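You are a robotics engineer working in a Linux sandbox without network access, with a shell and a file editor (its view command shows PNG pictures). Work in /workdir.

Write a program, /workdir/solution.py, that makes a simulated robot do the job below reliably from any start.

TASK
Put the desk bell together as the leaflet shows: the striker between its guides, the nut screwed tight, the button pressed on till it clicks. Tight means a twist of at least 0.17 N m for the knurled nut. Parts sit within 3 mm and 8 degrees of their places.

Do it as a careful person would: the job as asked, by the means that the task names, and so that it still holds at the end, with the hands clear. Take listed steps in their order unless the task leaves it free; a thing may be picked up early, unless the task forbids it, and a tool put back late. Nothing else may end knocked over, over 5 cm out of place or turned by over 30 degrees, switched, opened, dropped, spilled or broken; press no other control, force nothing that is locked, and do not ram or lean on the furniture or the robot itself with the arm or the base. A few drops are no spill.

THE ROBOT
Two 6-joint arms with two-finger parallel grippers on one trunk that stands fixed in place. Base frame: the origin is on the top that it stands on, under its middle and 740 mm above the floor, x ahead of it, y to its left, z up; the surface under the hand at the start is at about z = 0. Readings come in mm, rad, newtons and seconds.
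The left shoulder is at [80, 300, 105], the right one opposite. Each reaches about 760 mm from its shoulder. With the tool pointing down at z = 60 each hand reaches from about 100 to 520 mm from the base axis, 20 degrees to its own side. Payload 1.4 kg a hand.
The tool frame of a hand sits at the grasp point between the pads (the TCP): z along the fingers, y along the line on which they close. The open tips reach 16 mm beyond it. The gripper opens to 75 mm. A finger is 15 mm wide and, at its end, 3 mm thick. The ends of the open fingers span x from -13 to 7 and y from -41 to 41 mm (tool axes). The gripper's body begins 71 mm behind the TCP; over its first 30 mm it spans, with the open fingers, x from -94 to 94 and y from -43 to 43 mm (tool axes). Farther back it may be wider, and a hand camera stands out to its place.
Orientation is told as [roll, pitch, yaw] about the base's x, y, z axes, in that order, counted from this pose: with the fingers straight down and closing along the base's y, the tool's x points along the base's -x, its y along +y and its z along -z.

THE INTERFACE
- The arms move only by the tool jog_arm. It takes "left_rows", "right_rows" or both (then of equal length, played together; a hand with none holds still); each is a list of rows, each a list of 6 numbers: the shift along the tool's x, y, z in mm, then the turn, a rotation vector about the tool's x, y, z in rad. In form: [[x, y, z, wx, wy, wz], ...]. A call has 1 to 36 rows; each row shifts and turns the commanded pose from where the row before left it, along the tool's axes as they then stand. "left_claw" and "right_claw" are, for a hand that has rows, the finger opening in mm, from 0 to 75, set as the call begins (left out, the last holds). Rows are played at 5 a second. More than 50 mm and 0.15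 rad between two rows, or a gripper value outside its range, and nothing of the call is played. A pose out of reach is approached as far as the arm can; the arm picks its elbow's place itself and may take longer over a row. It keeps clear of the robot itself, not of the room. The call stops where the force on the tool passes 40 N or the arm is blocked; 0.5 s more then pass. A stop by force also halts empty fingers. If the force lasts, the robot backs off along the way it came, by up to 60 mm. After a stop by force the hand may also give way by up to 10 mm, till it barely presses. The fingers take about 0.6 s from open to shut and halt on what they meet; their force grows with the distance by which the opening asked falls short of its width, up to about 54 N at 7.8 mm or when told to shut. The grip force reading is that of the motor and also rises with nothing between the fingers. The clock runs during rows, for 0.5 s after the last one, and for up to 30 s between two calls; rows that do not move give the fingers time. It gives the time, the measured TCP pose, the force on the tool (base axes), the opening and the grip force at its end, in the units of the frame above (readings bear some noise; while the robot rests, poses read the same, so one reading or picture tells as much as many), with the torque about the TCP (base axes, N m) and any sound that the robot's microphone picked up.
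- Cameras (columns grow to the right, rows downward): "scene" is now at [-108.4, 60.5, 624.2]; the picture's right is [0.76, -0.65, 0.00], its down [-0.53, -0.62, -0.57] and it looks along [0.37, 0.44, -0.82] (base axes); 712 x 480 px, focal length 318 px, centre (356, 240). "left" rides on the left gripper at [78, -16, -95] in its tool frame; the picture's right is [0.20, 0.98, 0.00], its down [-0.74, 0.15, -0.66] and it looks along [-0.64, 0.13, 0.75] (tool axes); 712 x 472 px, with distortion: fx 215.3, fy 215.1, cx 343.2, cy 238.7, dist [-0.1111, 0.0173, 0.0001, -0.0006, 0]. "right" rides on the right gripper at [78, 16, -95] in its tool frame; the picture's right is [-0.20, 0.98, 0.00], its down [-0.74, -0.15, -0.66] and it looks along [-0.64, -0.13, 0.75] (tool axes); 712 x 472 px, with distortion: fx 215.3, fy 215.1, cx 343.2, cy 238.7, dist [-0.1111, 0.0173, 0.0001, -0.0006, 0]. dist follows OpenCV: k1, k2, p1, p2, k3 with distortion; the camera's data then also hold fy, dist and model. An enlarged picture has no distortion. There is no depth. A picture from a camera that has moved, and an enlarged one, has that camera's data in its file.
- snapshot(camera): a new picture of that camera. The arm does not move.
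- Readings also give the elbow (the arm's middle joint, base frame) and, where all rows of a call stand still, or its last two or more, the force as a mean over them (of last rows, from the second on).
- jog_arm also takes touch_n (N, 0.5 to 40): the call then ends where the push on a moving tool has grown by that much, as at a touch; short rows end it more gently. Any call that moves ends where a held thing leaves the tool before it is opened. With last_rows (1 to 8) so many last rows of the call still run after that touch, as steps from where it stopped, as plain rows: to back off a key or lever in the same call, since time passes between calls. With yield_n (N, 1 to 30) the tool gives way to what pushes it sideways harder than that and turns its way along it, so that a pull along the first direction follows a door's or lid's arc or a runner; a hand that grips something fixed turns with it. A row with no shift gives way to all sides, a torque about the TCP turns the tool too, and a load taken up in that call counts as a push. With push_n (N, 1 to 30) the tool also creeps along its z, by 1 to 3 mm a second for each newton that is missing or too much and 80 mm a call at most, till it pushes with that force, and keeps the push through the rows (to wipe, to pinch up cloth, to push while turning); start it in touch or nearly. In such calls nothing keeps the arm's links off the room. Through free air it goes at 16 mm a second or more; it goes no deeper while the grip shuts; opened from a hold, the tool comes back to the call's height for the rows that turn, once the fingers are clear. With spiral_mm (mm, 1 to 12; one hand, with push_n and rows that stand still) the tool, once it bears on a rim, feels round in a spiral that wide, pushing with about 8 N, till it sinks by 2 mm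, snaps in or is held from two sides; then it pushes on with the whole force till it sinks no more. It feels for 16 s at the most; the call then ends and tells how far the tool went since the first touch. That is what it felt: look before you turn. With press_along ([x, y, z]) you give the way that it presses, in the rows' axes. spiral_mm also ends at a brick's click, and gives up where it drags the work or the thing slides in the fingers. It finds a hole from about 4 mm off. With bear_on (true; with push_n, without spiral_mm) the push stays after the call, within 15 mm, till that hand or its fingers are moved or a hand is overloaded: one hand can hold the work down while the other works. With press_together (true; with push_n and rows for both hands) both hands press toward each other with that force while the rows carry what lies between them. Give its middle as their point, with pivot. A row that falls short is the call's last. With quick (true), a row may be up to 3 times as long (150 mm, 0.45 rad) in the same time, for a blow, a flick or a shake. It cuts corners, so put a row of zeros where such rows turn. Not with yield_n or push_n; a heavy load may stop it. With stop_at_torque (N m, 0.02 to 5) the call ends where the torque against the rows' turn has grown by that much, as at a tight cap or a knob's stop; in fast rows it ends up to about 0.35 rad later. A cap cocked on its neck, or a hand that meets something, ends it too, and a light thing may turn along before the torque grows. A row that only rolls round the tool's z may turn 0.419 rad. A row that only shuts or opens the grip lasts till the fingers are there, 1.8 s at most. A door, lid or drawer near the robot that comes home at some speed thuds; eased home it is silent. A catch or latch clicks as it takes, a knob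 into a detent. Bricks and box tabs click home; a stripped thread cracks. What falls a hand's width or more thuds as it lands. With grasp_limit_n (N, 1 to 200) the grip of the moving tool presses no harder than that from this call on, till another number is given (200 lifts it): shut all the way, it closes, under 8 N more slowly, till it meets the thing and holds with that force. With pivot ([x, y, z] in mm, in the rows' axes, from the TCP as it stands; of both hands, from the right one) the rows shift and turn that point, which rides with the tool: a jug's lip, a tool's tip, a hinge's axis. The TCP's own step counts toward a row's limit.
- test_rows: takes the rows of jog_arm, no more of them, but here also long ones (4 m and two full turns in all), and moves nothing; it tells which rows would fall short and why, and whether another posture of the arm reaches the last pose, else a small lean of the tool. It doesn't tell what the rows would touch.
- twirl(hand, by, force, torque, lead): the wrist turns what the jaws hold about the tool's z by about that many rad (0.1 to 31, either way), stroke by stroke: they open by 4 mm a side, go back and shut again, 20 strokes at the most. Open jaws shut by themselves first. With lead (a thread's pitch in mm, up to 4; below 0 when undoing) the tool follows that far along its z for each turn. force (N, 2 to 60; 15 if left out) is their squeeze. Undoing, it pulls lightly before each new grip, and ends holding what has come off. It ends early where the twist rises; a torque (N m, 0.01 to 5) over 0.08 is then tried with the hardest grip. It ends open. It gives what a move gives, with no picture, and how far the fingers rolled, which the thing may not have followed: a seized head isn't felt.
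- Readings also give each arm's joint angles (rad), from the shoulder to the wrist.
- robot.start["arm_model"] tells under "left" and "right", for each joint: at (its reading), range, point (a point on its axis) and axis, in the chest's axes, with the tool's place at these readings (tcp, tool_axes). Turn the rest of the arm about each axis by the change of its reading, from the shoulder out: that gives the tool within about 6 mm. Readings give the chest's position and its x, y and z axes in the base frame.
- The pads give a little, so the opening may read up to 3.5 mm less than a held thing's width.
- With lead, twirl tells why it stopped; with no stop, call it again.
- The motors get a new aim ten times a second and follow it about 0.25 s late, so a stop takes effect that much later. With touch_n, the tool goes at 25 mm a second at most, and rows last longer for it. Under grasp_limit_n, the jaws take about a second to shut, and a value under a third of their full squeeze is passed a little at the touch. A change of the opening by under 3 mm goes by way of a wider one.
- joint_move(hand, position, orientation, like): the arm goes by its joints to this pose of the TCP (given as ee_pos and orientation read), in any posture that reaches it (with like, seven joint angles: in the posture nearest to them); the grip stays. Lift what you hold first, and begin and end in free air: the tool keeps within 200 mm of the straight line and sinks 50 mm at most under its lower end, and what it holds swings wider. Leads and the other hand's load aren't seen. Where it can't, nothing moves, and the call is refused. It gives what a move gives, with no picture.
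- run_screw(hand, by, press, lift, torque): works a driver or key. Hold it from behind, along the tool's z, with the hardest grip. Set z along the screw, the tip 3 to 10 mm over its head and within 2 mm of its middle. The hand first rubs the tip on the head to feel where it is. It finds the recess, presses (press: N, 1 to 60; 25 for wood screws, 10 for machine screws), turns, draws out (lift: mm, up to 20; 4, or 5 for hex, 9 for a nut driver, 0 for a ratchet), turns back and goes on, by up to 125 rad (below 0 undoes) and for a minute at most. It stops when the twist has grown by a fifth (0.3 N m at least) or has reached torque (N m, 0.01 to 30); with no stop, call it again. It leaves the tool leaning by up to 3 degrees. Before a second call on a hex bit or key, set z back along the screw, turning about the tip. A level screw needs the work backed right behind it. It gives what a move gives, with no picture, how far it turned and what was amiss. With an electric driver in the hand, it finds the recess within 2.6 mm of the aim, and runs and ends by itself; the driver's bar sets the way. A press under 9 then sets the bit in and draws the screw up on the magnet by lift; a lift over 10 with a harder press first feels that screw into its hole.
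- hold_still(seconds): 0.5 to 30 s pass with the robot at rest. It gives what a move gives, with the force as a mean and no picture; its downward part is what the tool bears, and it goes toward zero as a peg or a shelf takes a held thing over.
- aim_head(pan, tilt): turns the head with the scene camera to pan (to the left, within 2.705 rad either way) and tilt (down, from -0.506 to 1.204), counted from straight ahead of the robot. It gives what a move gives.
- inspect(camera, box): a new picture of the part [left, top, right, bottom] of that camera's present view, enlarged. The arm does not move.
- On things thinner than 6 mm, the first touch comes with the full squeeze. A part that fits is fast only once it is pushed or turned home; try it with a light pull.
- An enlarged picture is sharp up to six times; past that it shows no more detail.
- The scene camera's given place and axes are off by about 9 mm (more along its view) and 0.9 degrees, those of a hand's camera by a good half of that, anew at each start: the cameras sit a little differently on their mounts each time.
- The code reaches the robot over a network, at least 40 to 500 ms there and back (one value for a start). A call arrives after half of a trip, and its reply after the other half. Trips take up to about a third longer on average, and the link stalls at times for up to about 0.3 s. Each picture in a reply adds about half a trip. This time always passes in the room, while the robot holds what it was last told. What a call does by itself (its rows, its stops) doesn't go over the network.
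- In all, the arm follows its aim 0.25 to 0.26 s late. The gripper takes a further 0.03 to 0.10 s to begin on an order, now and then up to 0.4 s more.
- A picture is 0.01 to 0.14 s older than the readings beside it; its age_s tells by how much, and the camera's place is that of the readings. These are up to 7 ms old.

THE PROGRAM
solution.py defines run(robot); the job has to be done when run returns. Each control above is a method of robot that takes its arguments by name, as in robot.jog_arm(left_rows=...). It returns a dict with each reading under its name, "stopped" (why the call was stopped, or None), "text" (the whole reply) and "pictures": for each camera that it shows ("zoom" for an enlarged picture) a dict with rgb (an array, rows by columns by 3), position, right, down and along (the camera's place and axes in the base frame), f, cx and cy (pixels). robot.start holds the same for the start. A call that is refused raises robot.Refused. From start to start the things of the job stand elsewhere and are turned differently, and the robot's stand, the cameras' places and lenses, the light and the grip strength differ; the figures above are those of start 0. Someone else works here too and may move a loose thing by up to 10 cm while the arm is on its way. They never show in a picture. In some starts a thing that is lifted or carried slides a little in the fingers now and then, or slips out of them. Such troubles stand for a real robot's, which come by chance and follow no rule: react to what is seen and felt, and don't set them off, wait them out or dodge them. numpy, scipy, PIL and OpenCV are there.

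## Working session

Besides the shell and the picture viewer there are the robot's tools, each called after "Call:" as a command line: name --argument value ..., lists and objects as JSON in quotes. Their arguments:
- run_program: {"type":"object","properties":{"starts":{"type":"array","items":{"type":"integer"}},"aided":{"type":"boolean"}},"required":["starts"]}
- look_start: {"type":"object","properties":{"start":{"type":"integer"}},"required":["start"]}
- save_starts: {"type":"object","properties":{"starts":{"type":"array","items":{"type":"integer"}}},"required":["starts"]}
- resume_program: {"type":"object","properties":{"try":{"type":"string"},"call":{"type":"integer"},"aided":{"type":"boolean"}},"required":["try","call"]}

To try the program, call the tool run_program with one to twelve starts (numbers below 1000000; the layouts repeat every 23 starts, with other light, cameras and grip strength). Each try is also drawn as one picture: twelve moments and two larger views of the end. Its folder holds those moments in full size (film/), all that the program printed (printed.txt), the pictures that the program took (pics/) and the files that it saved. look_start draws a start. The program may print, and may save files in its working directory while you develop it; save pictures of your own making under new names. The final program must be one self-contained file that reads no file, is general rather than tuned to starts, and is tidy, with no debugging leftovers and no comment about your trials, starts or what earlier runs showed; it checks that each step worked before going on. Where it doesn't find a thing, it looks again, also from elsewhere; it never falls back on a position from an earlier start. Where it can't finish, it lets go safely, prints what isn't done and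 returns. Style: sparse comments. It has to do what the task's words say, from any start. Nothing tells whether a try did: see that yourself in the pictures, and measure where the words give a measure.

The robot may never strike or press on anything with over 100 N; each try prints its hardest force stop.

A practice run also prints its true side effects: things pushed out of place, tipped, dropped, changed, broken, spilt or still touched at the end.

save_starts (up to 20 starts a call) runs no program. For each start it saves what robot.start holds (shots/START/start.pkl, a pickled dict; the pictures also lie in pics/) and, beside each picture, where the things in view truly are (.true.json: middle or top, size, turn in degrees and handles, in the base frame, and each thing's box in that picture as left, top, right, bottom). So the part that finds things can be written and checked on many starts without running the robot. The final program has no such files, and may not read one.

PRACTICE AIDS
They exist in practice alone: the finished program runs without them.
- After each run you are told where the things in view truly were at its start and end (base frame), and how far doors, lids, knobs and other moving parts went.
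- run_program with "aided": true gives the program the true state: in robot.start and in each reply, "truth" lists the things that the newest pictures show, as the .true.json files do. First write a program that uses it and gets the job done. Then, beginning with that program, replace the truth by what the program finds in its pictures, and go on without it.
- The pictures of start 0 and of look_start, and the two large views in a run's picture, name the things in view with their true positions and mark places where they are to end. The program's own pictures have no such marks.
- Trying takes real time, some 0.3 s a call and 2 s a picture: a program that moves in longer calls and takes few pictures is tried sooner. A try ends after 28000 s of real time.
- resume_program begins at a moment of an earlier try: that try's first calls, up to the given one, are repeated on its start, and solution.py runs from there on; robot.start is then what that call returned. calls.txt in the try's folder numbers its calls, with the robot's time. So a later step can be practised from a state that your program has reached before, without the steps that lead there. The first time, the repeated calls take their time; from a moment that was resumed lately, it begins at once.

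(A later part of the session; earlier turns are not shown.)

View /workdir/tmp/a.png

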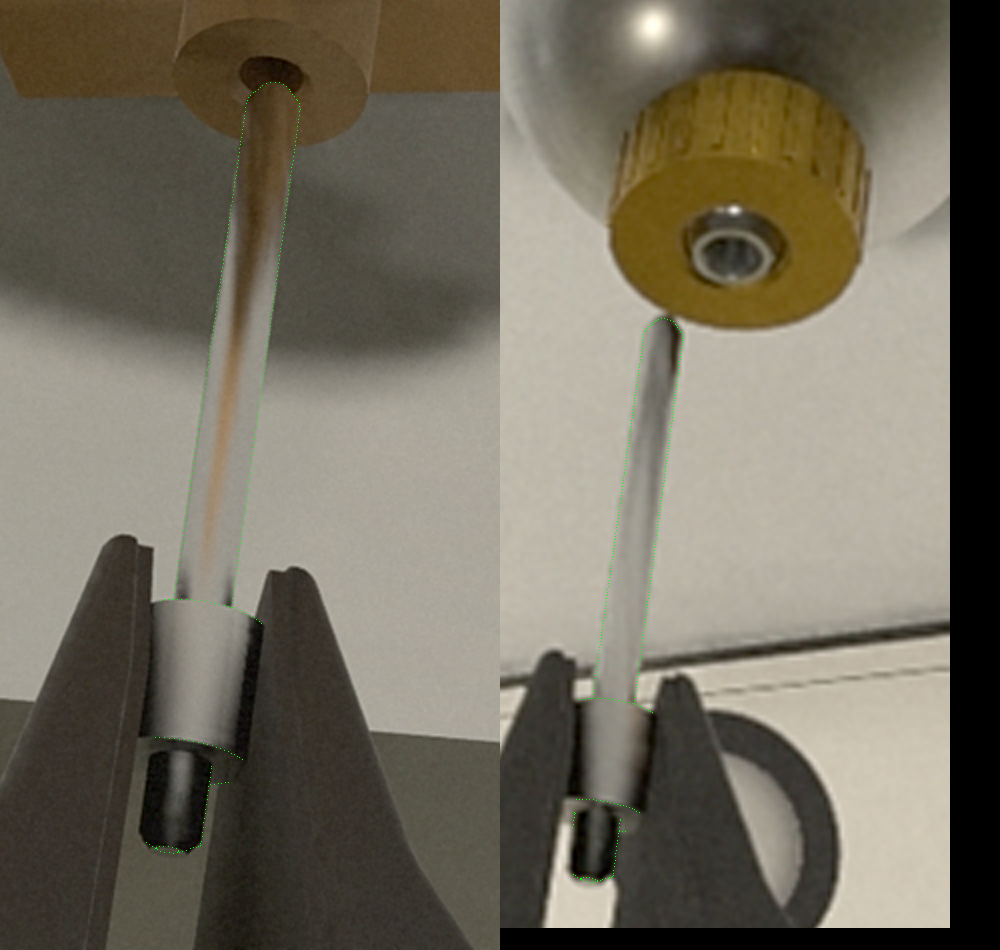

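```bash
cd /workdir && ls && wc -l src/*.py && cat mk.sh && cat src/a_kin.py src/b_vis.py
```

```text
an1.py
an2.py
an3.py
arm0.py
cal0.py
cal1.py
dev.py
exp.py
geo.py
geo2.py
geo3.py
geo4.py
kin.py
lib.py
mk.sh
mont.py
ov.py
pics
runs
shots
solution.py
src
start0
tab.py
tmp
view.py
vis.py
  145 src/a_kin.py
  188 src/b_vis.py
   51 src/c_parts.py
  260 src/d_body.py
  147 src/e_plan.py
  132 src/f_eye.py
    4 src/g_scout.py
  238 src/h_job.py
   12 src/t1.py
   48 src/t2.py
   53 src/t3.py
   24 src/t4.py
   72 src/z_dev.py
 1374 total
cd /workdir/src; cat [a-h]_*.py z_dev.py > ../solution.py
if [ -n "$2" ]; then echo "CP = '$(cat ../runs/$2*/cp_$3.txt)'" >> ../solution.py; grep "checkpoint $3" ../runs/$2*/printed.txt; fi
cat $1 >> ../solution.py; python -c "import ast;ast.parse(open('../solution.py').read())"
import itertools
import re

import cv2
import numpy as np
from scipy.spatial.transform import Rotation as Rot

PI = np.pi
UP = np.array([0.0, 0.0, 1.0])
DOWN = np.diag([-1.0, 1.0, -1.0])


class Failed(Exception):
    """The job can't be finished."""


    """A step has to be begun anew."""


def rot(v):
    return cv2.Rodrigues(np.asarray(v, float).reshape(3, 1))[0]


def rotvec(R):
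    return Rot.from_matrix(R).as_rotvec()


def pose(R, p):
    T = np.eye(4)
    T[:3, :3], T[:3, 3] = R, p
    return T


def inv(T):
    return pose(T[:3, :3].T, -T[:3, :3].T @ T[:3, 3])


def apply(T, P):
    return np.asarray(P, float) @ T[:3, :3].T + T[:3, 3]


def unit(v):
    return np.asarray(v, float) / np.linalg.norm(v)


def shifted(T, d):
    return pose(T[:3, :3], T[:3, 3] + d)


def upright(p=(0, 0, 0), yaw=0.0):
    return pose(rot(UP * yaw), p)


def yaw_of(T):
    return np.arctan2(T[1, 0], T[0, 0])


def lean_of(T):
    return np.arccos(np.clip(T[2, 2], -1, 1))


def wrap(a):
    return (a + PI) % (2 * PI) - PI


def read_pose(r):
    return pose(Rot.from_euler('xyz', r['left_orientation']).as_matrix() @ DOWN, r['left_ee_pos'])


def camera_pose(pic):
    return pose(Rot.from_matrix(np.c_[pic['right'], pic['down'], pic['along']]).as_matrix(), pic['position'])


class Chain:
    """The left arm's six joints, from the model that the robot gives."""

    def __init__(self, start):
        m, live = start['arm_model']['left'], [0, 1, 3, 4, 5, 6]
        C, c = np.array(start['chest axes'], float).T, np.array(start['chest position'], float)
        self.q0 = np.array(m['at'])[live]
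        self.lo, self.hi = np.array(m['range'])[live].T
        self.axes = np.array([unit(C @ m['axis'][j]) for j in live])
        self.points = np.array([C @ m['point'][j] + c for j in live])
        self.T0 = pose(Rot.from_matrix(C @ np.array(m['tool_axes']).T).as_matrix(), C @ m['tcp'] + c)
        T, _, p = self.frames(np.array([0, 0, 1, 1, 1, 0]) * PI / 2)
        wrist = np.array([p[5, 0], p[5, 1], p[4, 2]])
        self.base, self.level, self.wrist = p[0, :2], T[:3, :3], apply(inv(T), wrist)
        flat = [x[0] - p[0, 0] + 1j * x[2] for x in (p[1], p[2], p[3], wrist)]
        self.shoulder, (self.upper, self.fore, self.neck) = flat[0], np.diff(flat)

    def frames(self, q):
        R, p = np.eye(3), np.zeros(3)
        axes, points = [], []
        for a, o, d in zip(self.axes, self.points, q - self.q0):
            axes.append(R @ a)
            points.append(R @ o + p)
            S = rot(a * d)
            R, p = R @ S, p + R @ (o - S @ o)
        return pose(R, p) @ self.T0, np.array(axes), np.array(points)

    def fk(self, q):
        return self.frames(q)[0]

    def jacobian(self, q, X):
        _, axes, points = self.frames(q)
        return np.vstack([np.cross(axes, X - points).T, axes.T])

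    def weight(self, q):
        """Rough torque of gravity on each joint, N m."""
        T, axes, p = self.frames(q)
        centres = np.array([(p[1] + p[2]) / 2, (p[2] + p[3]) / 2, p[4], p[5], apply(T, [-35, 0, -110])])
        mass = np.array([1.4, 1.0, 0.45, 0.4, 0.8]) * (np.arange(1, 6) >= np.arange(6)[:, None])
        moment = mass @ centres - mass.sum(1)[:, None] * p
        return 0.00981 * (moment[:, 0] * axes[:, 1] - moment[:, 1] * axes[:, 0])

    def rough(self, T):
        """Joint angles for a tool pose, elbow up; None where the arm is too short."""
        w = apply(T, self.wrist)
        d = w[:2] - self.base
        az = np.arctan2(d[1], d[0])
        E = rot(-az * UP) @ T[:3, :3] @ self.level.T
        pitch, roll = np.arctan2(E[0, 2], E[2, 2]), np.arcsin(np.clip(-E[1, 2], -1, 1))
        v = np.hypot(*d) + 1j * w[2] - self.neck * np.exp(-1j * pitch) - self.shoulder
        a, b = abs(self.upper), abs(self.fore)
        c = (a * a + abs(v) ** 2 - b * b) / (2 * a * abs(v))
        if abs(c) >= 0.995:
            return None
        upper = a * np.exp(1j * (np.angle(v) + np.arccos(c)))
        q2, q23 = np.angle(self.upper / upper), np.angle(self.fore / (v - upper))
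        return np.array([-az, q2, q23 - q2 + PI / 2, pitch - q23 + PI / 2, roll + PI / 2, np.arctan2(E[1, 0], E[1, 1])])

    def solve(self, T, q=None):
        q = self.rough(T) if q is None else q
        if q is None:
            raise Again('a pose is out of reach')
        for _ in range(3):
            A = self.fk(q)
            gap = np.r_[T[:3, 3] - A[:3, 3], rotvec(T[:3, :3] @ A[:3, :3].T)]
            q = q + np.linalg.lstsq(self.jacobian(q, A[:3, 3]), gap, rcond=1e-5)[0]
        return q

    def polar(self, p):
        d = p[:2] - self.base
        return np.hypot(*d), np.arctan2(d[1], d[0])


class Lathe:
    """A solid of revolution: (radius, height, sharp) corners, running out, up and in."""

    def __init__(self, corners, at=(0, 0, 0), step=0.5):
        p = np.array(corners, float)
        self.r, self.z, self.sharp = p.T
        self.at = np.array(at, float)
        d = np.roll(p[:, :2], -1, 0) - p[:, :2]
        self.length = np.maximum(np.hypot(*d.T), 1e-6)
        self.d = d / self.length[:, None]
        self.n = np.c_[self.d[:, 1], -self.d[:, 0]]
        count = (2 * PI * self.r / step).astype(int)
        self.ring = np.repeat(np.arange(len(p)), count)
        self.angle = np.concatenate([(np.arange(k) + 0.37 * i % 1) * 2 * PI / max(k, 1) for i, k in enumerate(count)])
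        count = np.round(self.length / step).astype(int) * (self.r + np.roll(self.r, -1) > 0) * (abs(self.n[:, 0]) > 0.05)
        self.wall = np.repeat(np.arange(len(p)), count)
        self.share = np.concatenate([(np.arange(k) + 0.5) / max(k, 1) for k in count])
        self.z0 = self.z.min() - 0.3
        grid = np.zeros((int((self.z.max() - self.z0) * 10) + 5, int(self.r.max() * 10) + 5), np.uint8)
        cv2.fillPoly(grid, [np.int32(np.c_[self.r, self.z - self.z0] * 160)], 1, shift=4)
        self.grid = cv2.erode(grid, np.ones((3, 3), np.uint8)).astype(bool)

    def edges(self, eye):
        eye = eye - self.at
        rho, phi, h = np.hypot(eye[0], eye[1]) + 1e-6, np.arctan2(eye[1], eye[0]), eye[2]
        i, t = self.ring, self.angle
        a, b = (n[:, 0] * (rho * np.cos(t) - self.r[i]) + n[:, 1] * (h - self.z[i]) > 0 for n in (self.n[i - 1], self.n[i]))
        keep = (a != b) | (a & (self.sharp[i] > 0))
        i, t, j = i[keep], t[keep] + phi, self.wall
        c = (self.n[j, 0] * self.r[j] - self.n[j, 1] * (h - self.z[j])) / (self.n[j, 0] * rho)
        keep = abs(c) < 1
        j, s, u = np.tile(j[keep], 2), np.tile(self.share[keep], 2), phi + np.r_[np.arccos(c[keep]), -np.arccos(c[keep])]
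        k, s, w = np.r_[i, j], np.r_[np.zeros(len(i)), s * self.length[j]], np.r_[t, u]
        r, z = self.r[k] + s * self.d[k, 0], self.z[k] + s * self.d[k, 1]
        along = np.r_[np.c_[-np.sin(t), np.cos(t), 0 * t], np.c_[self.d[j, 0] * np.cos(u), self.d[j, 0] * np.sin(u), self.d[j, 1]]]
        return np.c_[r * np.cos(w), r * np.sin(w), z] + self.at, along

    def holds(self, X):
        X = X - self.at.astype(np.float32)
        i = np.clip((X[..., 2] - self.z0) * 10 + 0.5, 0, self.grid.shape[0] - 1).astype(np.int32)
        j = np.minimum(np.hypot(X[..., 0], X[..., 1]) * 10 + 0.5, self.grid.shape[1] - 1).astype(np.int32)
        return self.grid[i, j]


class Wire:
    """Straight edges along the given runs of corners, and a test for what lies inside their solid."""

    def __init__(self, runs, holds=lambda X: np.zeros(X.shape[:-1], bool), step=0.5):
        P, D = [], []
        for run in runs:
            for a, b in zip(run, run[1:]):
                k = max(1, int(np.linalg.norm(np.subtract(b, a)) / step))
                P.append(a + np.outer((np.arange(k) + 0.5) / k, np.subtract(b, a)))
                D.append(np.tile(unit(np.subtract(b, a)), (k, 1)))
        self.P, self.D, self.holds = np.concatenate(P), np.concatenate(D), holds

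    def edges(self, eye):
        return self.P, self.D


def rectangle(x0, x1, y0, y1, z):
    return [(x0, y0, z), (x1, y0, z), (x1, y1, z), (x0, y1, z), (x0, y0, z)]


MARCH = np.r_[np.arange(0.4, 8, 0.6), np.arange(8, 75, 1.5)].astype(np.float32)


def outline(solids, eye, hiding=()):
    """Edge points and their directions as seen from eye; hiding lists (solids, pose in this frame) in the way."""
    P, D = (np.concatenate(x) for x in zip(*(s.edges(eye) for s in solids)))
    ray = eye - P
    ray /= np.linalg.norm(ray, axis=1, keepdims=True)
    X = (P[:, None] + ray[:, None] * MARCH[:, None]).astype(np.float32)
    hidden = np.zeros(len(P), bool)
    for group, T in [(solids, np.eye(4))] + list(hiding):
        Y = (X - T[:3, 3].astype(np.float32)) @ T[:3, :3].astype(np.float32)
        for s in group:
            hidden |= s.holds(Y).any(1)
    return P[~hidden], D[~hidden]


class View:
    """A picture without distortion; poses given to its methods are in its camera's frame."""

    def __init__(self, pic):
        self.rgb, self.f, self.c = pic['rgb'], pic['f'], np.array([pic['cx'], pic['cy']]) - 0.5
        self.size = np.array(self.rgb.shape[1::-1])
        x = np.sqrt(self.rgb.astype(np.float32) + 6)
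        x *= 10 / np.percentile(x[::8, ::8], 75)
        self.img = cv2.GaussianBlur(x @ np.float32([[.3, 1.1, .5], [.5, -1.1, .5], [.2, 0, -1]]), (0, 0), 0.8)
        self.evidence = {}

    def pixel(self, X):
        return self.c + self.f * X[..., :2] / np.maximum(X[..., 2:], 1.0)

    def draw(self, solids, T, hiding=(), margin=2):
        back = inv(T)
        P, D = outline(solids, back[:3, 3], [(s, back @ H) for s, H in hiding])
        u = self.pixel(apply(T, P))
        d = self.pixel(apply(T, P + 0.1 * D)) - u
        n = np.c_[d[:, 1], -d[:, 0]] / (np.linalg.norm(d, axis=1, keepdims=True) + 1e-9)
        ok = ((u > margin) & (u < self.size - 1 - margin)).all(1)
        return P[ok], u[ok], n[ok]

    def probe(self, u, n, reach):
        """Offset along n and strength of the likeliest edge within reach pixels."""
        s = np.arange(-reach - 2, reach + 3, dtype=np.float32)
        line = 0
        for side in (-2, -1, 0, 1, 2):
            g = np.float32((u + side * np.c_[-n[:, 1], n[:, 0]])[:, None] + n[:, None] * s[:, None])
            line = line + cv2.remap(self.img, g[..., 0], g[..., 1], cv2.INTER_LINEAR, borderMode=cv2.BORDER_REPLICATE) / 5
        g = np.linalg.norm(line[:, 2:] - line[:, :-2], axis=2) / 2
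        mid = g[:, 1:-1]
        peak = (mid >= g[:, :-2]) & (mid > g[:, 2:])
        k = np.argmax(peak * mid / (mid + 0.15) * np.exp(-0.5 * (s[2:-2] / (0.8 * reach)) ** 2), 1)
        i = np.arange(len(u))
        a, b, c = g[i, k], g[i, k + 1], g[i, k + 2]
        return s[2:-2][k] + np.clip(0.5 * (a - c) / np.minimum(a - 2 * b + c, -1e-6), -0.5, 0.5), b * peak[i, k]

    def refine(self, solids, T, lean=0.01, spin=1e-3, hiding=(), reaches=(6, 4, 3, 2, 2)):
        """The pose that lays the outline on the picture's edges, and the share of the outline that meets one."""
        first, W = T, 1 / np.r_[30, 30, 30, lean, lean, spin] ** 2
        for reach in reaches:
            P, u, n = self.draw(solids, T, hiding)
            if len(P) < 15:
                return T, 0.0
            off, g = self.probe(u, n, reach)
            goal, strong = (u * n).sum(1) + off, g ** 2 / (g ** 2 + 0.07 ** 2)
            for _ in range(4):
                X = apply(T, P)
                e = goal - (self.pixel(X) * n).sum(1)
                a = np.c_[n, -(n * X[:, :2]).sum(1) / X[:, 2]] * (self.f / X[:, 2:]) @ T[:3, :3]
                J = np.c_[a, np.cross(P, a)]
                w = 0.3 * strong / (1 + (e / (0.3 * reach)) ** 2) ** 2
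                D = inv(T) @ first
                d = np.linalg.solve(J.T @ (J * w[:, None]) + np.diag(W), J.T @ (w * e) + W * np.r_[D[:3, 3], rotvec(D[:3, :3])])
                T = T @ pose(rot(d[3:]), d[:3])
        return T, float(np.mean(strong * np.exp(-0.5 * (e / 0.8) ** 2)))

    def maps(self, k):
        """Edge evidence in twelve directions at 1/k size."""
        if k not in self.evidence:
            img = cv2.resize(self.img, None, fx=1 / k, fy=1 / k, interpolation=cv2.INTER_AREA)
            img = cv2.GaussianBlur(img, (0, 0), 0.5)
            gx, gy = cv2.Sobel(img, -1, 1, 0, scale=1 / 8), cv2.Sobel(img, -1, 0, 1, scale=1 / 8)
            xx, xy, yy = (gx * gx).sum(2), (gx * gy).sum(2), (gy * gy).sum(2)
            self.evidence[k] = []
            for a in np.arange(12) * PI / 12:
                c, s = np.float32(np.cos(a)), np.float32(np.sin(a))
                g = np.sqrt(np.maximum(c * c * xx + 2 * c * s * xy + s * s * yy, 0))
                g = np.maximum(g - 1.5 * np.sqrt(np.maximum(xx + yy - g * g, 0)), 0)
                g = g / (g + 0.12)
                self.evidence[k].append(cv2.GaussianBlur(g, (0, 0), 0.7) - 0.7 * cv2.GaussianBlur(g, (0, 0), 4))
        return self.evidence[k]

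    def seek(self, solids, guesses, span, hiding=(), best=3, k=3):
        """Slides each guessed pose up to span mm across the picture; gives the best few poses."""
        R = int(np.clip(span * self.f / guesses[0][2, 3] / k, 2, 120))
        pad = 2 * R + 2
        maps = [cv2.copyMakeBorder(m, pad, pad, pad, pad, cv2.BORDER_CONSTANT, value=0.02) for m in self.maps(k)]
        found = []
        for T in guesses:
            P, u, n = self.draw(solids, T, hiding, margin=-R * k)
            if len(P) < 15:
                continue
            pick = np.linspace(0, len(P) - 1, min(len(P), 220)).astype(int)
            way = np.round(np.arctan2(n[pick, 1], n[pick, 0]) * 12 / PI).astype(int) % 12
            S = np.zeros((2 * R + 1, 2 * R + 1), np.float32)
            for (x, y), m in zip(np.round((u[pick] + 0.5) / k - 0.5).astype(int) + pad, way):
                S += maps[m][y - R:y + R + 1, x - R:x + R + 1]
            depth = apply(T, P.mean(0))[2]
            for _ in range(2):
                y, x = np.unravel_index(S.argmax(), S.shape)
                found.append((S[y, x] / len(pick), shifted(T, np.array([x - R, y - R, 0]) * k * depth / self.f)))
                cv2.circle(S, (int(x), int(y)), 4, -1e3, -1)
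        return [T for _, T in sorted(found, key=lambda c: -c[0])[:best]]

    def find(self, solids, guesses, span, hiding=(), best=3, k=3, **freedom):
        tries = self.seek(solids, guesses, span, hiding, best, k) if span else guesses
        fits = [self.refine(solids, T, hiding=hiding, **freedom) for T in tries]
        return max(fits, key=lambda c: c[1], default=(guesses[0], 0.0))


def at_depths(T, point, scales):
    """The pose moved along the line of sight to one of its points."""
    return [shifted(T, apply(T, point) * (s - 1)) for s in scales]
```

```bash
cd /workdir && cat src/c_parts.py src/d_body.py
```

```text
# Shapes in mm, each standing on z = 0 with its axis along z.

def tube(radius, height, bore, mouth=0.85):
    return Lathe([(bore + mouth, 0, 0), (radius, 0, 0), (radius, height, 1), (bore + mouth, height, 1),
                  (bore, height - mouth, 1), (bore, mouth, 0)])


def fingers(width, margin=0.4):
    def holds(X):
        x, y, up = X[..., 0], abs(X[..., 1]) - width / 2, 15.7 - X[..., 2]
        return np.min([up, y - 0.1, np.maximum(2.7 + 0.178 * up, 0.415 * up - 3.8) - y, 6.7 - x, 0.8 * x + 4.4 + 0.62 * up], 0) > -margin

    corners = [(-29.4, 0.1, -15), (-5.5, 0.1, 15.6), (6.1, 0.1, 15.74), (6.7, 2.76, 15.8), (6.7, 7.72, -12), (6.7, 18.53, -38)]
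    return [Wire([[(x, s * (width / 2 + y), z) for x, y, z in corners] for s in (-1, 1)], holds, step=0.7)]


class Part:
    """tips: height of the fingertips when it is gripped; entry: height of the place that first meets the bell;
    seat: its height on the bell; rest: its height where it waits."""

    def __init__(self, name, solids, radius, height, tips=0.0, squeeze=20, entry=0.0, seat=0.0, rest=0.0):
        self.name, self.solids, self.radius, self.height = name, solids, radius, height
        self.tips, self.squeeze, self.entry, self.seat, self.rest = tips, squeeze, entry, seat, rest
        self.middle, self.showing = UP * height * 0.7, solids


POST_TOP = 55.0
HAMMER = np.array([17.75, 0, 0])
TIP = np.array([0, 0, 15.8])

GUIDES = Wire([rectangle(12.9, 23.1, s * 6.36, s * 8.93, 18.2) for s in (-1, 1)])
FOOT = Part('foot', [Lathe([(0, 0, 0), (42, 0, 0), (42, 6.2, 1), (36, 11.2, 0), (26, 12.5, 0), (0, 12.5, 0)], step=1.2),
                     Lathe([(0, 12.5, 0), (4.9, 12.5, 0), (4.9, 42.4, 1), (4.9, 53.6, 0), (3.9, 55, 1), (3.35, 55, 1),
                            (2.44, 53.8, 1), (2.44, 20, 0), (0, 20, 0)])], 42, POST_TOP)
STRIKER = Part('striker', [tube(8.95, 4, 5.3), Lathe([(0, 0, 0), (5.5, 0, 0), (5.5, 13.2, 0), (4, 15.1, 1), (0, 15.1, 0)], HAMMER)],
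               8.95, 15, tips=0.0, seat=13)
SPACER = Part('spacer', [tube(8.44, 22, 5.32)], 8.44, 22, tips=13.5, seat=17)
WASHER = Part('washer', [Lathe([(5.37, 0, 0), (10.96, 0, 0), (10.96, 4.05, 1), (5.37, 4.05, 1)])], 11, 4, tips=-2.0, squeeze=12, seat=39, rest=14)
GONG = Part('gong', [Lathe([(27.5, 0, 0), (29, 0, 0), (29, 7, 0), (28.9, 9, 0), (28.6, 11, 0), (28, 13, 0), (27.2, 15, 0), (26.1, 17, 0),
                           (24.7, 19, 0), (23.45, 20.5, 0), (22, 22, 0), (20.3, 23.35, 0), (18.3, 24.6, 0), (15.5, 25.9, 0),
                           (12.5, 26.8, 0), (9, 27.45, 0), (5.35, 27.8, 1), (5.35, 26.5, 0)], step=0.9)],
            29, 28, tips=0.0, entry=26.3, seat=17)
NUT = Part('nut', [tube(12.43, 9.6, 5.13)], 12.5, 10, tips=1.5, seat=45)
STEM = [(2, 39, 0), (4.5, 39, 0), (4.5, 49, 1), (2, 49, 0), (2, 54, 0), (1.14, 55, 1), (0, 55, 0)]
PLUNGER = Part('plunger', [Lathe([(0, 0, 0), (1.14, 0, 0), (2, 1, 0)] + STEM, step=0.4)], 4.5, 55, tips=40.5, seat=16, rest=8)
BUTTON = Part('button', [Lathe([(0, 0, 0), (8, 0, 0), (8, 9.9, 1), (5, 12, 0), (0, 12, 0)])], 8, 12, tips=2.0, squeeze=40, seat=65)
ORDER = [STRIKER, SPACER, WASHER, GONG, NUT, PLUNGER, BUTTON]
STRIKER.middle = np.array([6.0, 0, 4])
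PLUNGER.showing = [Lathe([(0, 19, 0), (2, 19, 0)] + STEM, step=0.4)]


class Body:
    """Where the hand and its camera truly are: a Kalman filter, fed with sightings of the thing at hand.

    State: each joint's offset, sag under weight, play and passing error; the camera's turn about the fingertips;
    the place of the thing."""

    SLOP = np.array([1.0, 1.2, 1.2, 2.0, 2.0, 2.0]) / 1000

    def __init__(self, chain, mount):
        self.chain, self.seat, self.thing, self.last = chain, mount, None, chain.q0
        self.x = np.r_[np.zeros(6), np.array([0, 0.7, 2, 7, 8, 0]) / 1000, 0.42, 0.03, 0.1, 0.08, 0.08, 0.03, np.zeros(12)]
        self.P = np.diag(np.r_[np.array([10, 20, 25, 35, 35, 35, 0, 1, 1, 3, 3, 0]) / 1000, 0.12, np.full(5, 0.05),
                               self.SLOP, np.full(3, 0.005), np.ones(3)] ** 2)

    @property
    def play(self):
        return self.x[12:18]

    @property
    def mount(self):
        R = rot(self.x[24:27])
        return pose(R, TIP - R @ TIP) @ self.seat

    def offset(self, q):
        return self.x[:6] + self.x[6:12] * self.chain.weight(q) + self.x[18:24]

    def links(self, q, aim):
        return q + self.offset(q) - self.play * np.clip(aim - q, -0.05, 0.05)

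    def moved(self, q):
        keep = np.ones(30)
        keep[18:24] = np.exp(-abs(q - self.last) / 0.15 - abs(q - self.last).max() / 0.4)
        self.x, self.P, self.last = self.x * keep, self.P * np.outer(keep, keep), q
        self.P[18:24, 18:24] += np.diag((1 - keep[18:24] ** 2) * self.SLOP ** 2)

    def expect(self, thing, p, across, height):
        self.thing, self.x[27:] = thing, p
        self.P[27:], self.P[:, 27:] = 0, 0
        self.P[27:, 27:] = np.diag([across, across, height]) ** 2

    def touched(self, by):
        self.P[27:29, 27:29] += np.eye(2) * by ** 2

    def learn(self, q, aim, point, lift, depth, axis=None):
        """Takes in a point (camera frame) seen lift mm above the thing's foot, and perhaps the upright's direction.
        Returns False, and changes nothing, where that is too unlike what is known."""
        x0, loads = self.x.copy(), np.r_[np.ones(6), self.chain.weight(q), -np.clip(aim - q, -0.05, 0.05), np.ones(6)]
        n = 3 if axis is None else 5
        for _ in range(3):
            T, axes, points = self.chain.frames(self.links(q, aim))
            C = T @ self.mount
            W, a = apply(C, point), C[:3, :3] @ (UP if axis is None else axis)
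            axes = np.r_[axes, T[:3, :3].T]
            J = np.r_[np.cross(axes, W - np.r_[points, [apply(T, TIP)] * 3]).T, np.cross(axes, a).T[:2]]
            H = np.c_[np.tile(J[:, :6], 4) * loads, J[:, 6:], -np.eye(5, 3)][:n]
            sight = np.r_[W - C[:3, 3], 0, 0] * depth
            R = (np.diag([0.12, 0.12, 0.12, 0.005, 0.005]) ** 2 + np.outer(sight, sight))[:n, :n]
            r = np.r_[self.x[27:] + UP * lift - W, -a[:2]][:n] + H @ (self.x - x0)
            S = np.linalg.inv(H @ self.P @ H.T + R)
            K = self.P @ H.T @ S
            self.x = x0 + K @ r
        self.surprise = r @ S @ r
        if self.surprise > 30:
            self.x = x0
            return False
        self.P = self.P - K @ H @ self.P
        self.P = (self.P + self.P.T) / 2
        return True


class Arm:
    """Moves the left arm by true joint angles, leading each joint by its friction."""

    LEAST = np.array([2.5, 12, 8, 8, 7, 6]) / 1000
    STIFF = np.array([65, 65, 70, 10, 10, 10]) * 1000

    def __init__(self, robot):
        self.robot, self.chain = robot, Chain(robot.start)
        self.lens = robot.start['pictures']['left']
        self.body = Body(self.chain, inv(read_pose(robot.start)) @ camera_pose(self.lens))
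        self.q = self.chain.q0
        self.take(robot.start)
        self.aim, self.extra, self.adrift, self.heard = self.q.copy(), np.zeros((3, 6)), False, ''

    def take(self, reply):
        self.reply, self.width = reply, reply['left_grip_width']
        self.q = self.chain.solve(read_pose(reply), np.array(reply['left_joint angles'])[[0, 1, 3, 4, 5, 6]])
        self.body.moved(self.q)
        return reply

    @property
    def links(self):
        return self.body.links(self.q, self.aim)

    @property
    def tool(self):
        return self.chain.fk(self.links)

    @property
    def camera(self):
        return self.tool @ self.body.mount

    def slack(self, links):
        if links is None:
            return -1.0
        q = links - self.body.x[:6]
        return min((q - self.chain.lo).min(), (self.chain.hi - q).min()) - 0.045

    def friction(self, q, way):
        load = abs(self.chain.weight(q))
        band = (np.array([9, 10, 8, 18.5, 19, 16]) + np.array([0, 2, 2, 9, 7, 0]) * load) / 1000
        return np.array([2, -3, -3, 0, 1, 1]) / 1000 + way * band + self.extra[way.astype(int), range(6)]

    def aims(self, path):
        """The motors' aims for a path of true angles; a joint that has nowhere to go is left slack."""
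        held, way, out = self.links, np.zeros(6), []
        for links in path:
            d = links - held
            go = (abs(d) > 0.002) | (d * way > 0)
            way, held = np.sign(d) * go, np.where(go, links, held)
            out.append(held - self.body.offset(held) + (1 + self.body.play) * self.friction(held, way))
        return out, way

    def rows(self, aims):
        rows, last, T = [], self.aim, self.chain.fk(self.aim)
        for aim in aims:
            D = inv(T) @ self.chain.fk(aim)
            n = int(max(np.linalg.norm(D[:3, 3]) / 46, np.linalg.norm(rotvec(D[:3, :3])) / 0.14)) + 1
            for q in np.linspace(last, aim, n + 1)[1:]:
                D, T = inv(T), self.chain.fk(q)
                D = D @ T
                rows.append((q, np.r_[D[:3, 3], rotvec(D[:3, :3])].tolist()))
            last = aim
        return rows

    def play(self, aims, **options):
        rows, self.heard = self.rows(aims), ''
        for i in range(0, len(rows), 36):
            reply = self.take(self.robot.jog_arm(left_rows=[row for _, row in rows[i:i + 36]], **options))
            self.aim, self.heard = rows[i:i + 36][-1][0], self.heard + reply['text']
            if reply['stopped'] or 'out of reach' in reply['text']:
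                self.rest()
                return False
        return True

    def rest(self):
        """Commands the pose that the arm has, since a call that is cut short leaves the command unknown."""
        T, self.aim = self.chain.fk(self.q), self.q.copy()
        try:
            self.take(self.robot.joint_move(hand='left', position=T[:3, 3].tolist(), like=np.insert(self.q, 2, 0).tolist(),
                                            orientation=Rot.from_matrix(T[:3, :3] @ DOWN).as_euler('xyz').tolist()))
            self.adrift = False
        except self.robot.Refused:
            self.adrift = True

    def allows(self, path, lead_in=0):
        """Whether the robot would play a path of true angles, where that comes near its base."""
        poses = [self.chain.fk(q) for q in [self.aim] + [links - self.body.offset(links) for links in path]]
        if min(self.chain.polar(T[:3, 3])[0] for T in poses[1 + lead_in:]) > 240:
            return True
        rows = [np.r_[D[:3, 3], rotvec(D[:3, :3])].tolist() for D in (inv(A) @ B for A, B in zip(poses, poses[1:]))]
        short = self.robot.test_rows(left_rows=rows).get('left hand would fall short', '')
        return all(int(row) <= lead_in for row in re.findall(r'\d+', short.split('(')[0]))

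    def follow(self, path, free=True, **options):
        aims, way = self.aims(path)
        before = self.q
        done = self.play(aims, **options)
        if done and free:
            miss = self.aim - self.q - self.friction(self.q, way)
            told = ((self.q - before) * way > 0.012) & (abs(miss) < 0.015)
            self.extra[way.astype(int), range(6)] += 0.25 * miss * told
        return done

    def bear(self, path, point, forces):
        """Follows a path from its first pose on while the tool presses down at a point."""
        aims = []
        for a, b, force in zip(path, path[1:], np.broadcast_to(forces, len(path) - 1)):
            lead = self.friction(b, np.sign(b - a) * (abs(b - a) > 0.0007))
            aims.append(b - self.body.offset(b) + lead - force * self.chain.jacobian(b, point)[2] / self.STIFF)
        return self.play(aims)

    def relax(self):
        self.play([self.aim + (self.q - self.aim) * s for s in (0.4, 0.8, 1)])

    def steps(self, A, B, speed):
        far = max(np.linalg.norm(B[:3, 3] - A[:3, 3]), 330 * np.linalg.norm(rotvec(A[:3, :3].T @ B[:3, :3])))
        n = max(3, int(np.ceil(5 * far / speed)))
        return 0.5 - 0.5 * np.cos(PI * np.arange(1, n + 1) / n)

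    def straight(self, T, speed=50, start=None):
        A = self.tool if start is None else start
        turn = rotvec(A[:3, :3].T @ T[:3, :3])
        return [self.chain.solve(pose(A[:3, :3] @ rot(turn * s), A[:3, 3] + (T[:3, 3] - A[:3, 3]) * s))
                for s in self.steps(A, T, speed)]

    def swing(self, a, b, speed=150):
        return [a + (b - a) * s for s in self.steps(self.chain.fk(a), self.chain.fk(b), speed)]

    def line(self, T, speed=50, **options):
        return self.follow(self.straight(T, speed), **options)

    def grip(self, opening, rows=3, **options):
        self.play([self.aim] * rows, left_claw=float(np.clip(opening, 0, 75)), **options)
        return self.width

    def sink(self, point, depth):
        """Lowers a point of the tool by the shoulder alone, which keeps the other joints from jerking."""
        links = self.links
        turn = -depth / self.chain.jacobian(links, apply(self.tool, point))[2, 1]
        return self.follow([links + np.eye(6)[1] * turn * s for s in (0.3, 0.7, 1)], free=False)

    def aside(self, point, target):
        """How far a point of the tool would pass from the target if it sank to it."""
        X = apply(self.tool, point)
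        way = self.chain.jacobian(self.links, (X + target) / 2)[:3, 1]
        return (target - X - way * (target - X)[2] / way[2])[:2]

    def centre(self, point, target, within, tries=6, spin=0.0):
        """Brings a point of the tool over the target by steps of the joints that can make them most finely."""
        least = self.LEAST.copy()
        for _ in range(tries):
            miss, links = self.aside(point, target), self.links
            if np.linalg.norm(miss) < within:
                return True
            J = self.chain.jacobian(links, apply(self.tool, point))
            J[:2] -= np.outer(J[:2, 1] / J[2, 1], J[2])
            J *= np.array([1, 1, 0.12, 12, 12, spin + 1])[:, None]
            goal, best = np.r_[miss, np.zeros(4)], (miss @ miss, np.zeros(6))
            for joints in itertools.chain(*(itertools.combinations((0, 2, 3, 4, 5), n) for n in (1, 2))):
                j, step = list(joints), np.zeros(6)
                step[j] = np.linalg.lstsq(J[:, j], goal, rcond=None)[0]
                step = np.sign(step) * np.maximum(abs(step), least)
                cost = ((J @ step - goal) ** 2).sum() + ((J[:2, j] * 0.3 * least[j]) ** 2).sum()
                if cost < best[0] and self.slack(links + step) > -0.02:
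                    best = cost, step
            step = best[1]
            if not step.any():
                break
            self.follow([links + step] * 2, free=False)
            least = np.where((self.links - links) * step < 0.3 * step ** 2, abs(step) + 0.3 * least, least)
        return np.linalg.norm(self.aside(point, target)) < within

    def picture(self, points):
        """An enlarged picture from the hand that holds these points (camera frame)."""
        x = points[:, :2] / np.maximum(points[:, 2:], 0.3 * np.linalg.norm(points, axis=1, keepdims=True))
        rr, (k1, k2) = np.minimum((x * x).sum(1, keepdims=True), 3), self.lens['dist'][:2]
        u = [self.lens['cx'], self.lens['cy']] + self.lens['f'] * x * (1 + k1 * rr + k2 * rr * rr)
        return enlarge(self.robot, 'left', self.lens, u)


def enlarge(robot, camera, whole, pixels):
    size = np.array(whole['rgb'].shape[1::-1])
    lo, hi = np.clip(pixels.min(0), 0, size), np.clip(pixels.max(0), 0, size)
    half = size / 2 * np.clip(((hi - lo) / size).max(), 1 / 6, 1)
    mid = np.clip((lo + hi) / 2, half, size - half)
    box = [int(round(x)) for x in np.r_[mid - half, mid + half]]
    return robot.inspect(camera=camera, box=box)['pictures']['zoom']
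```

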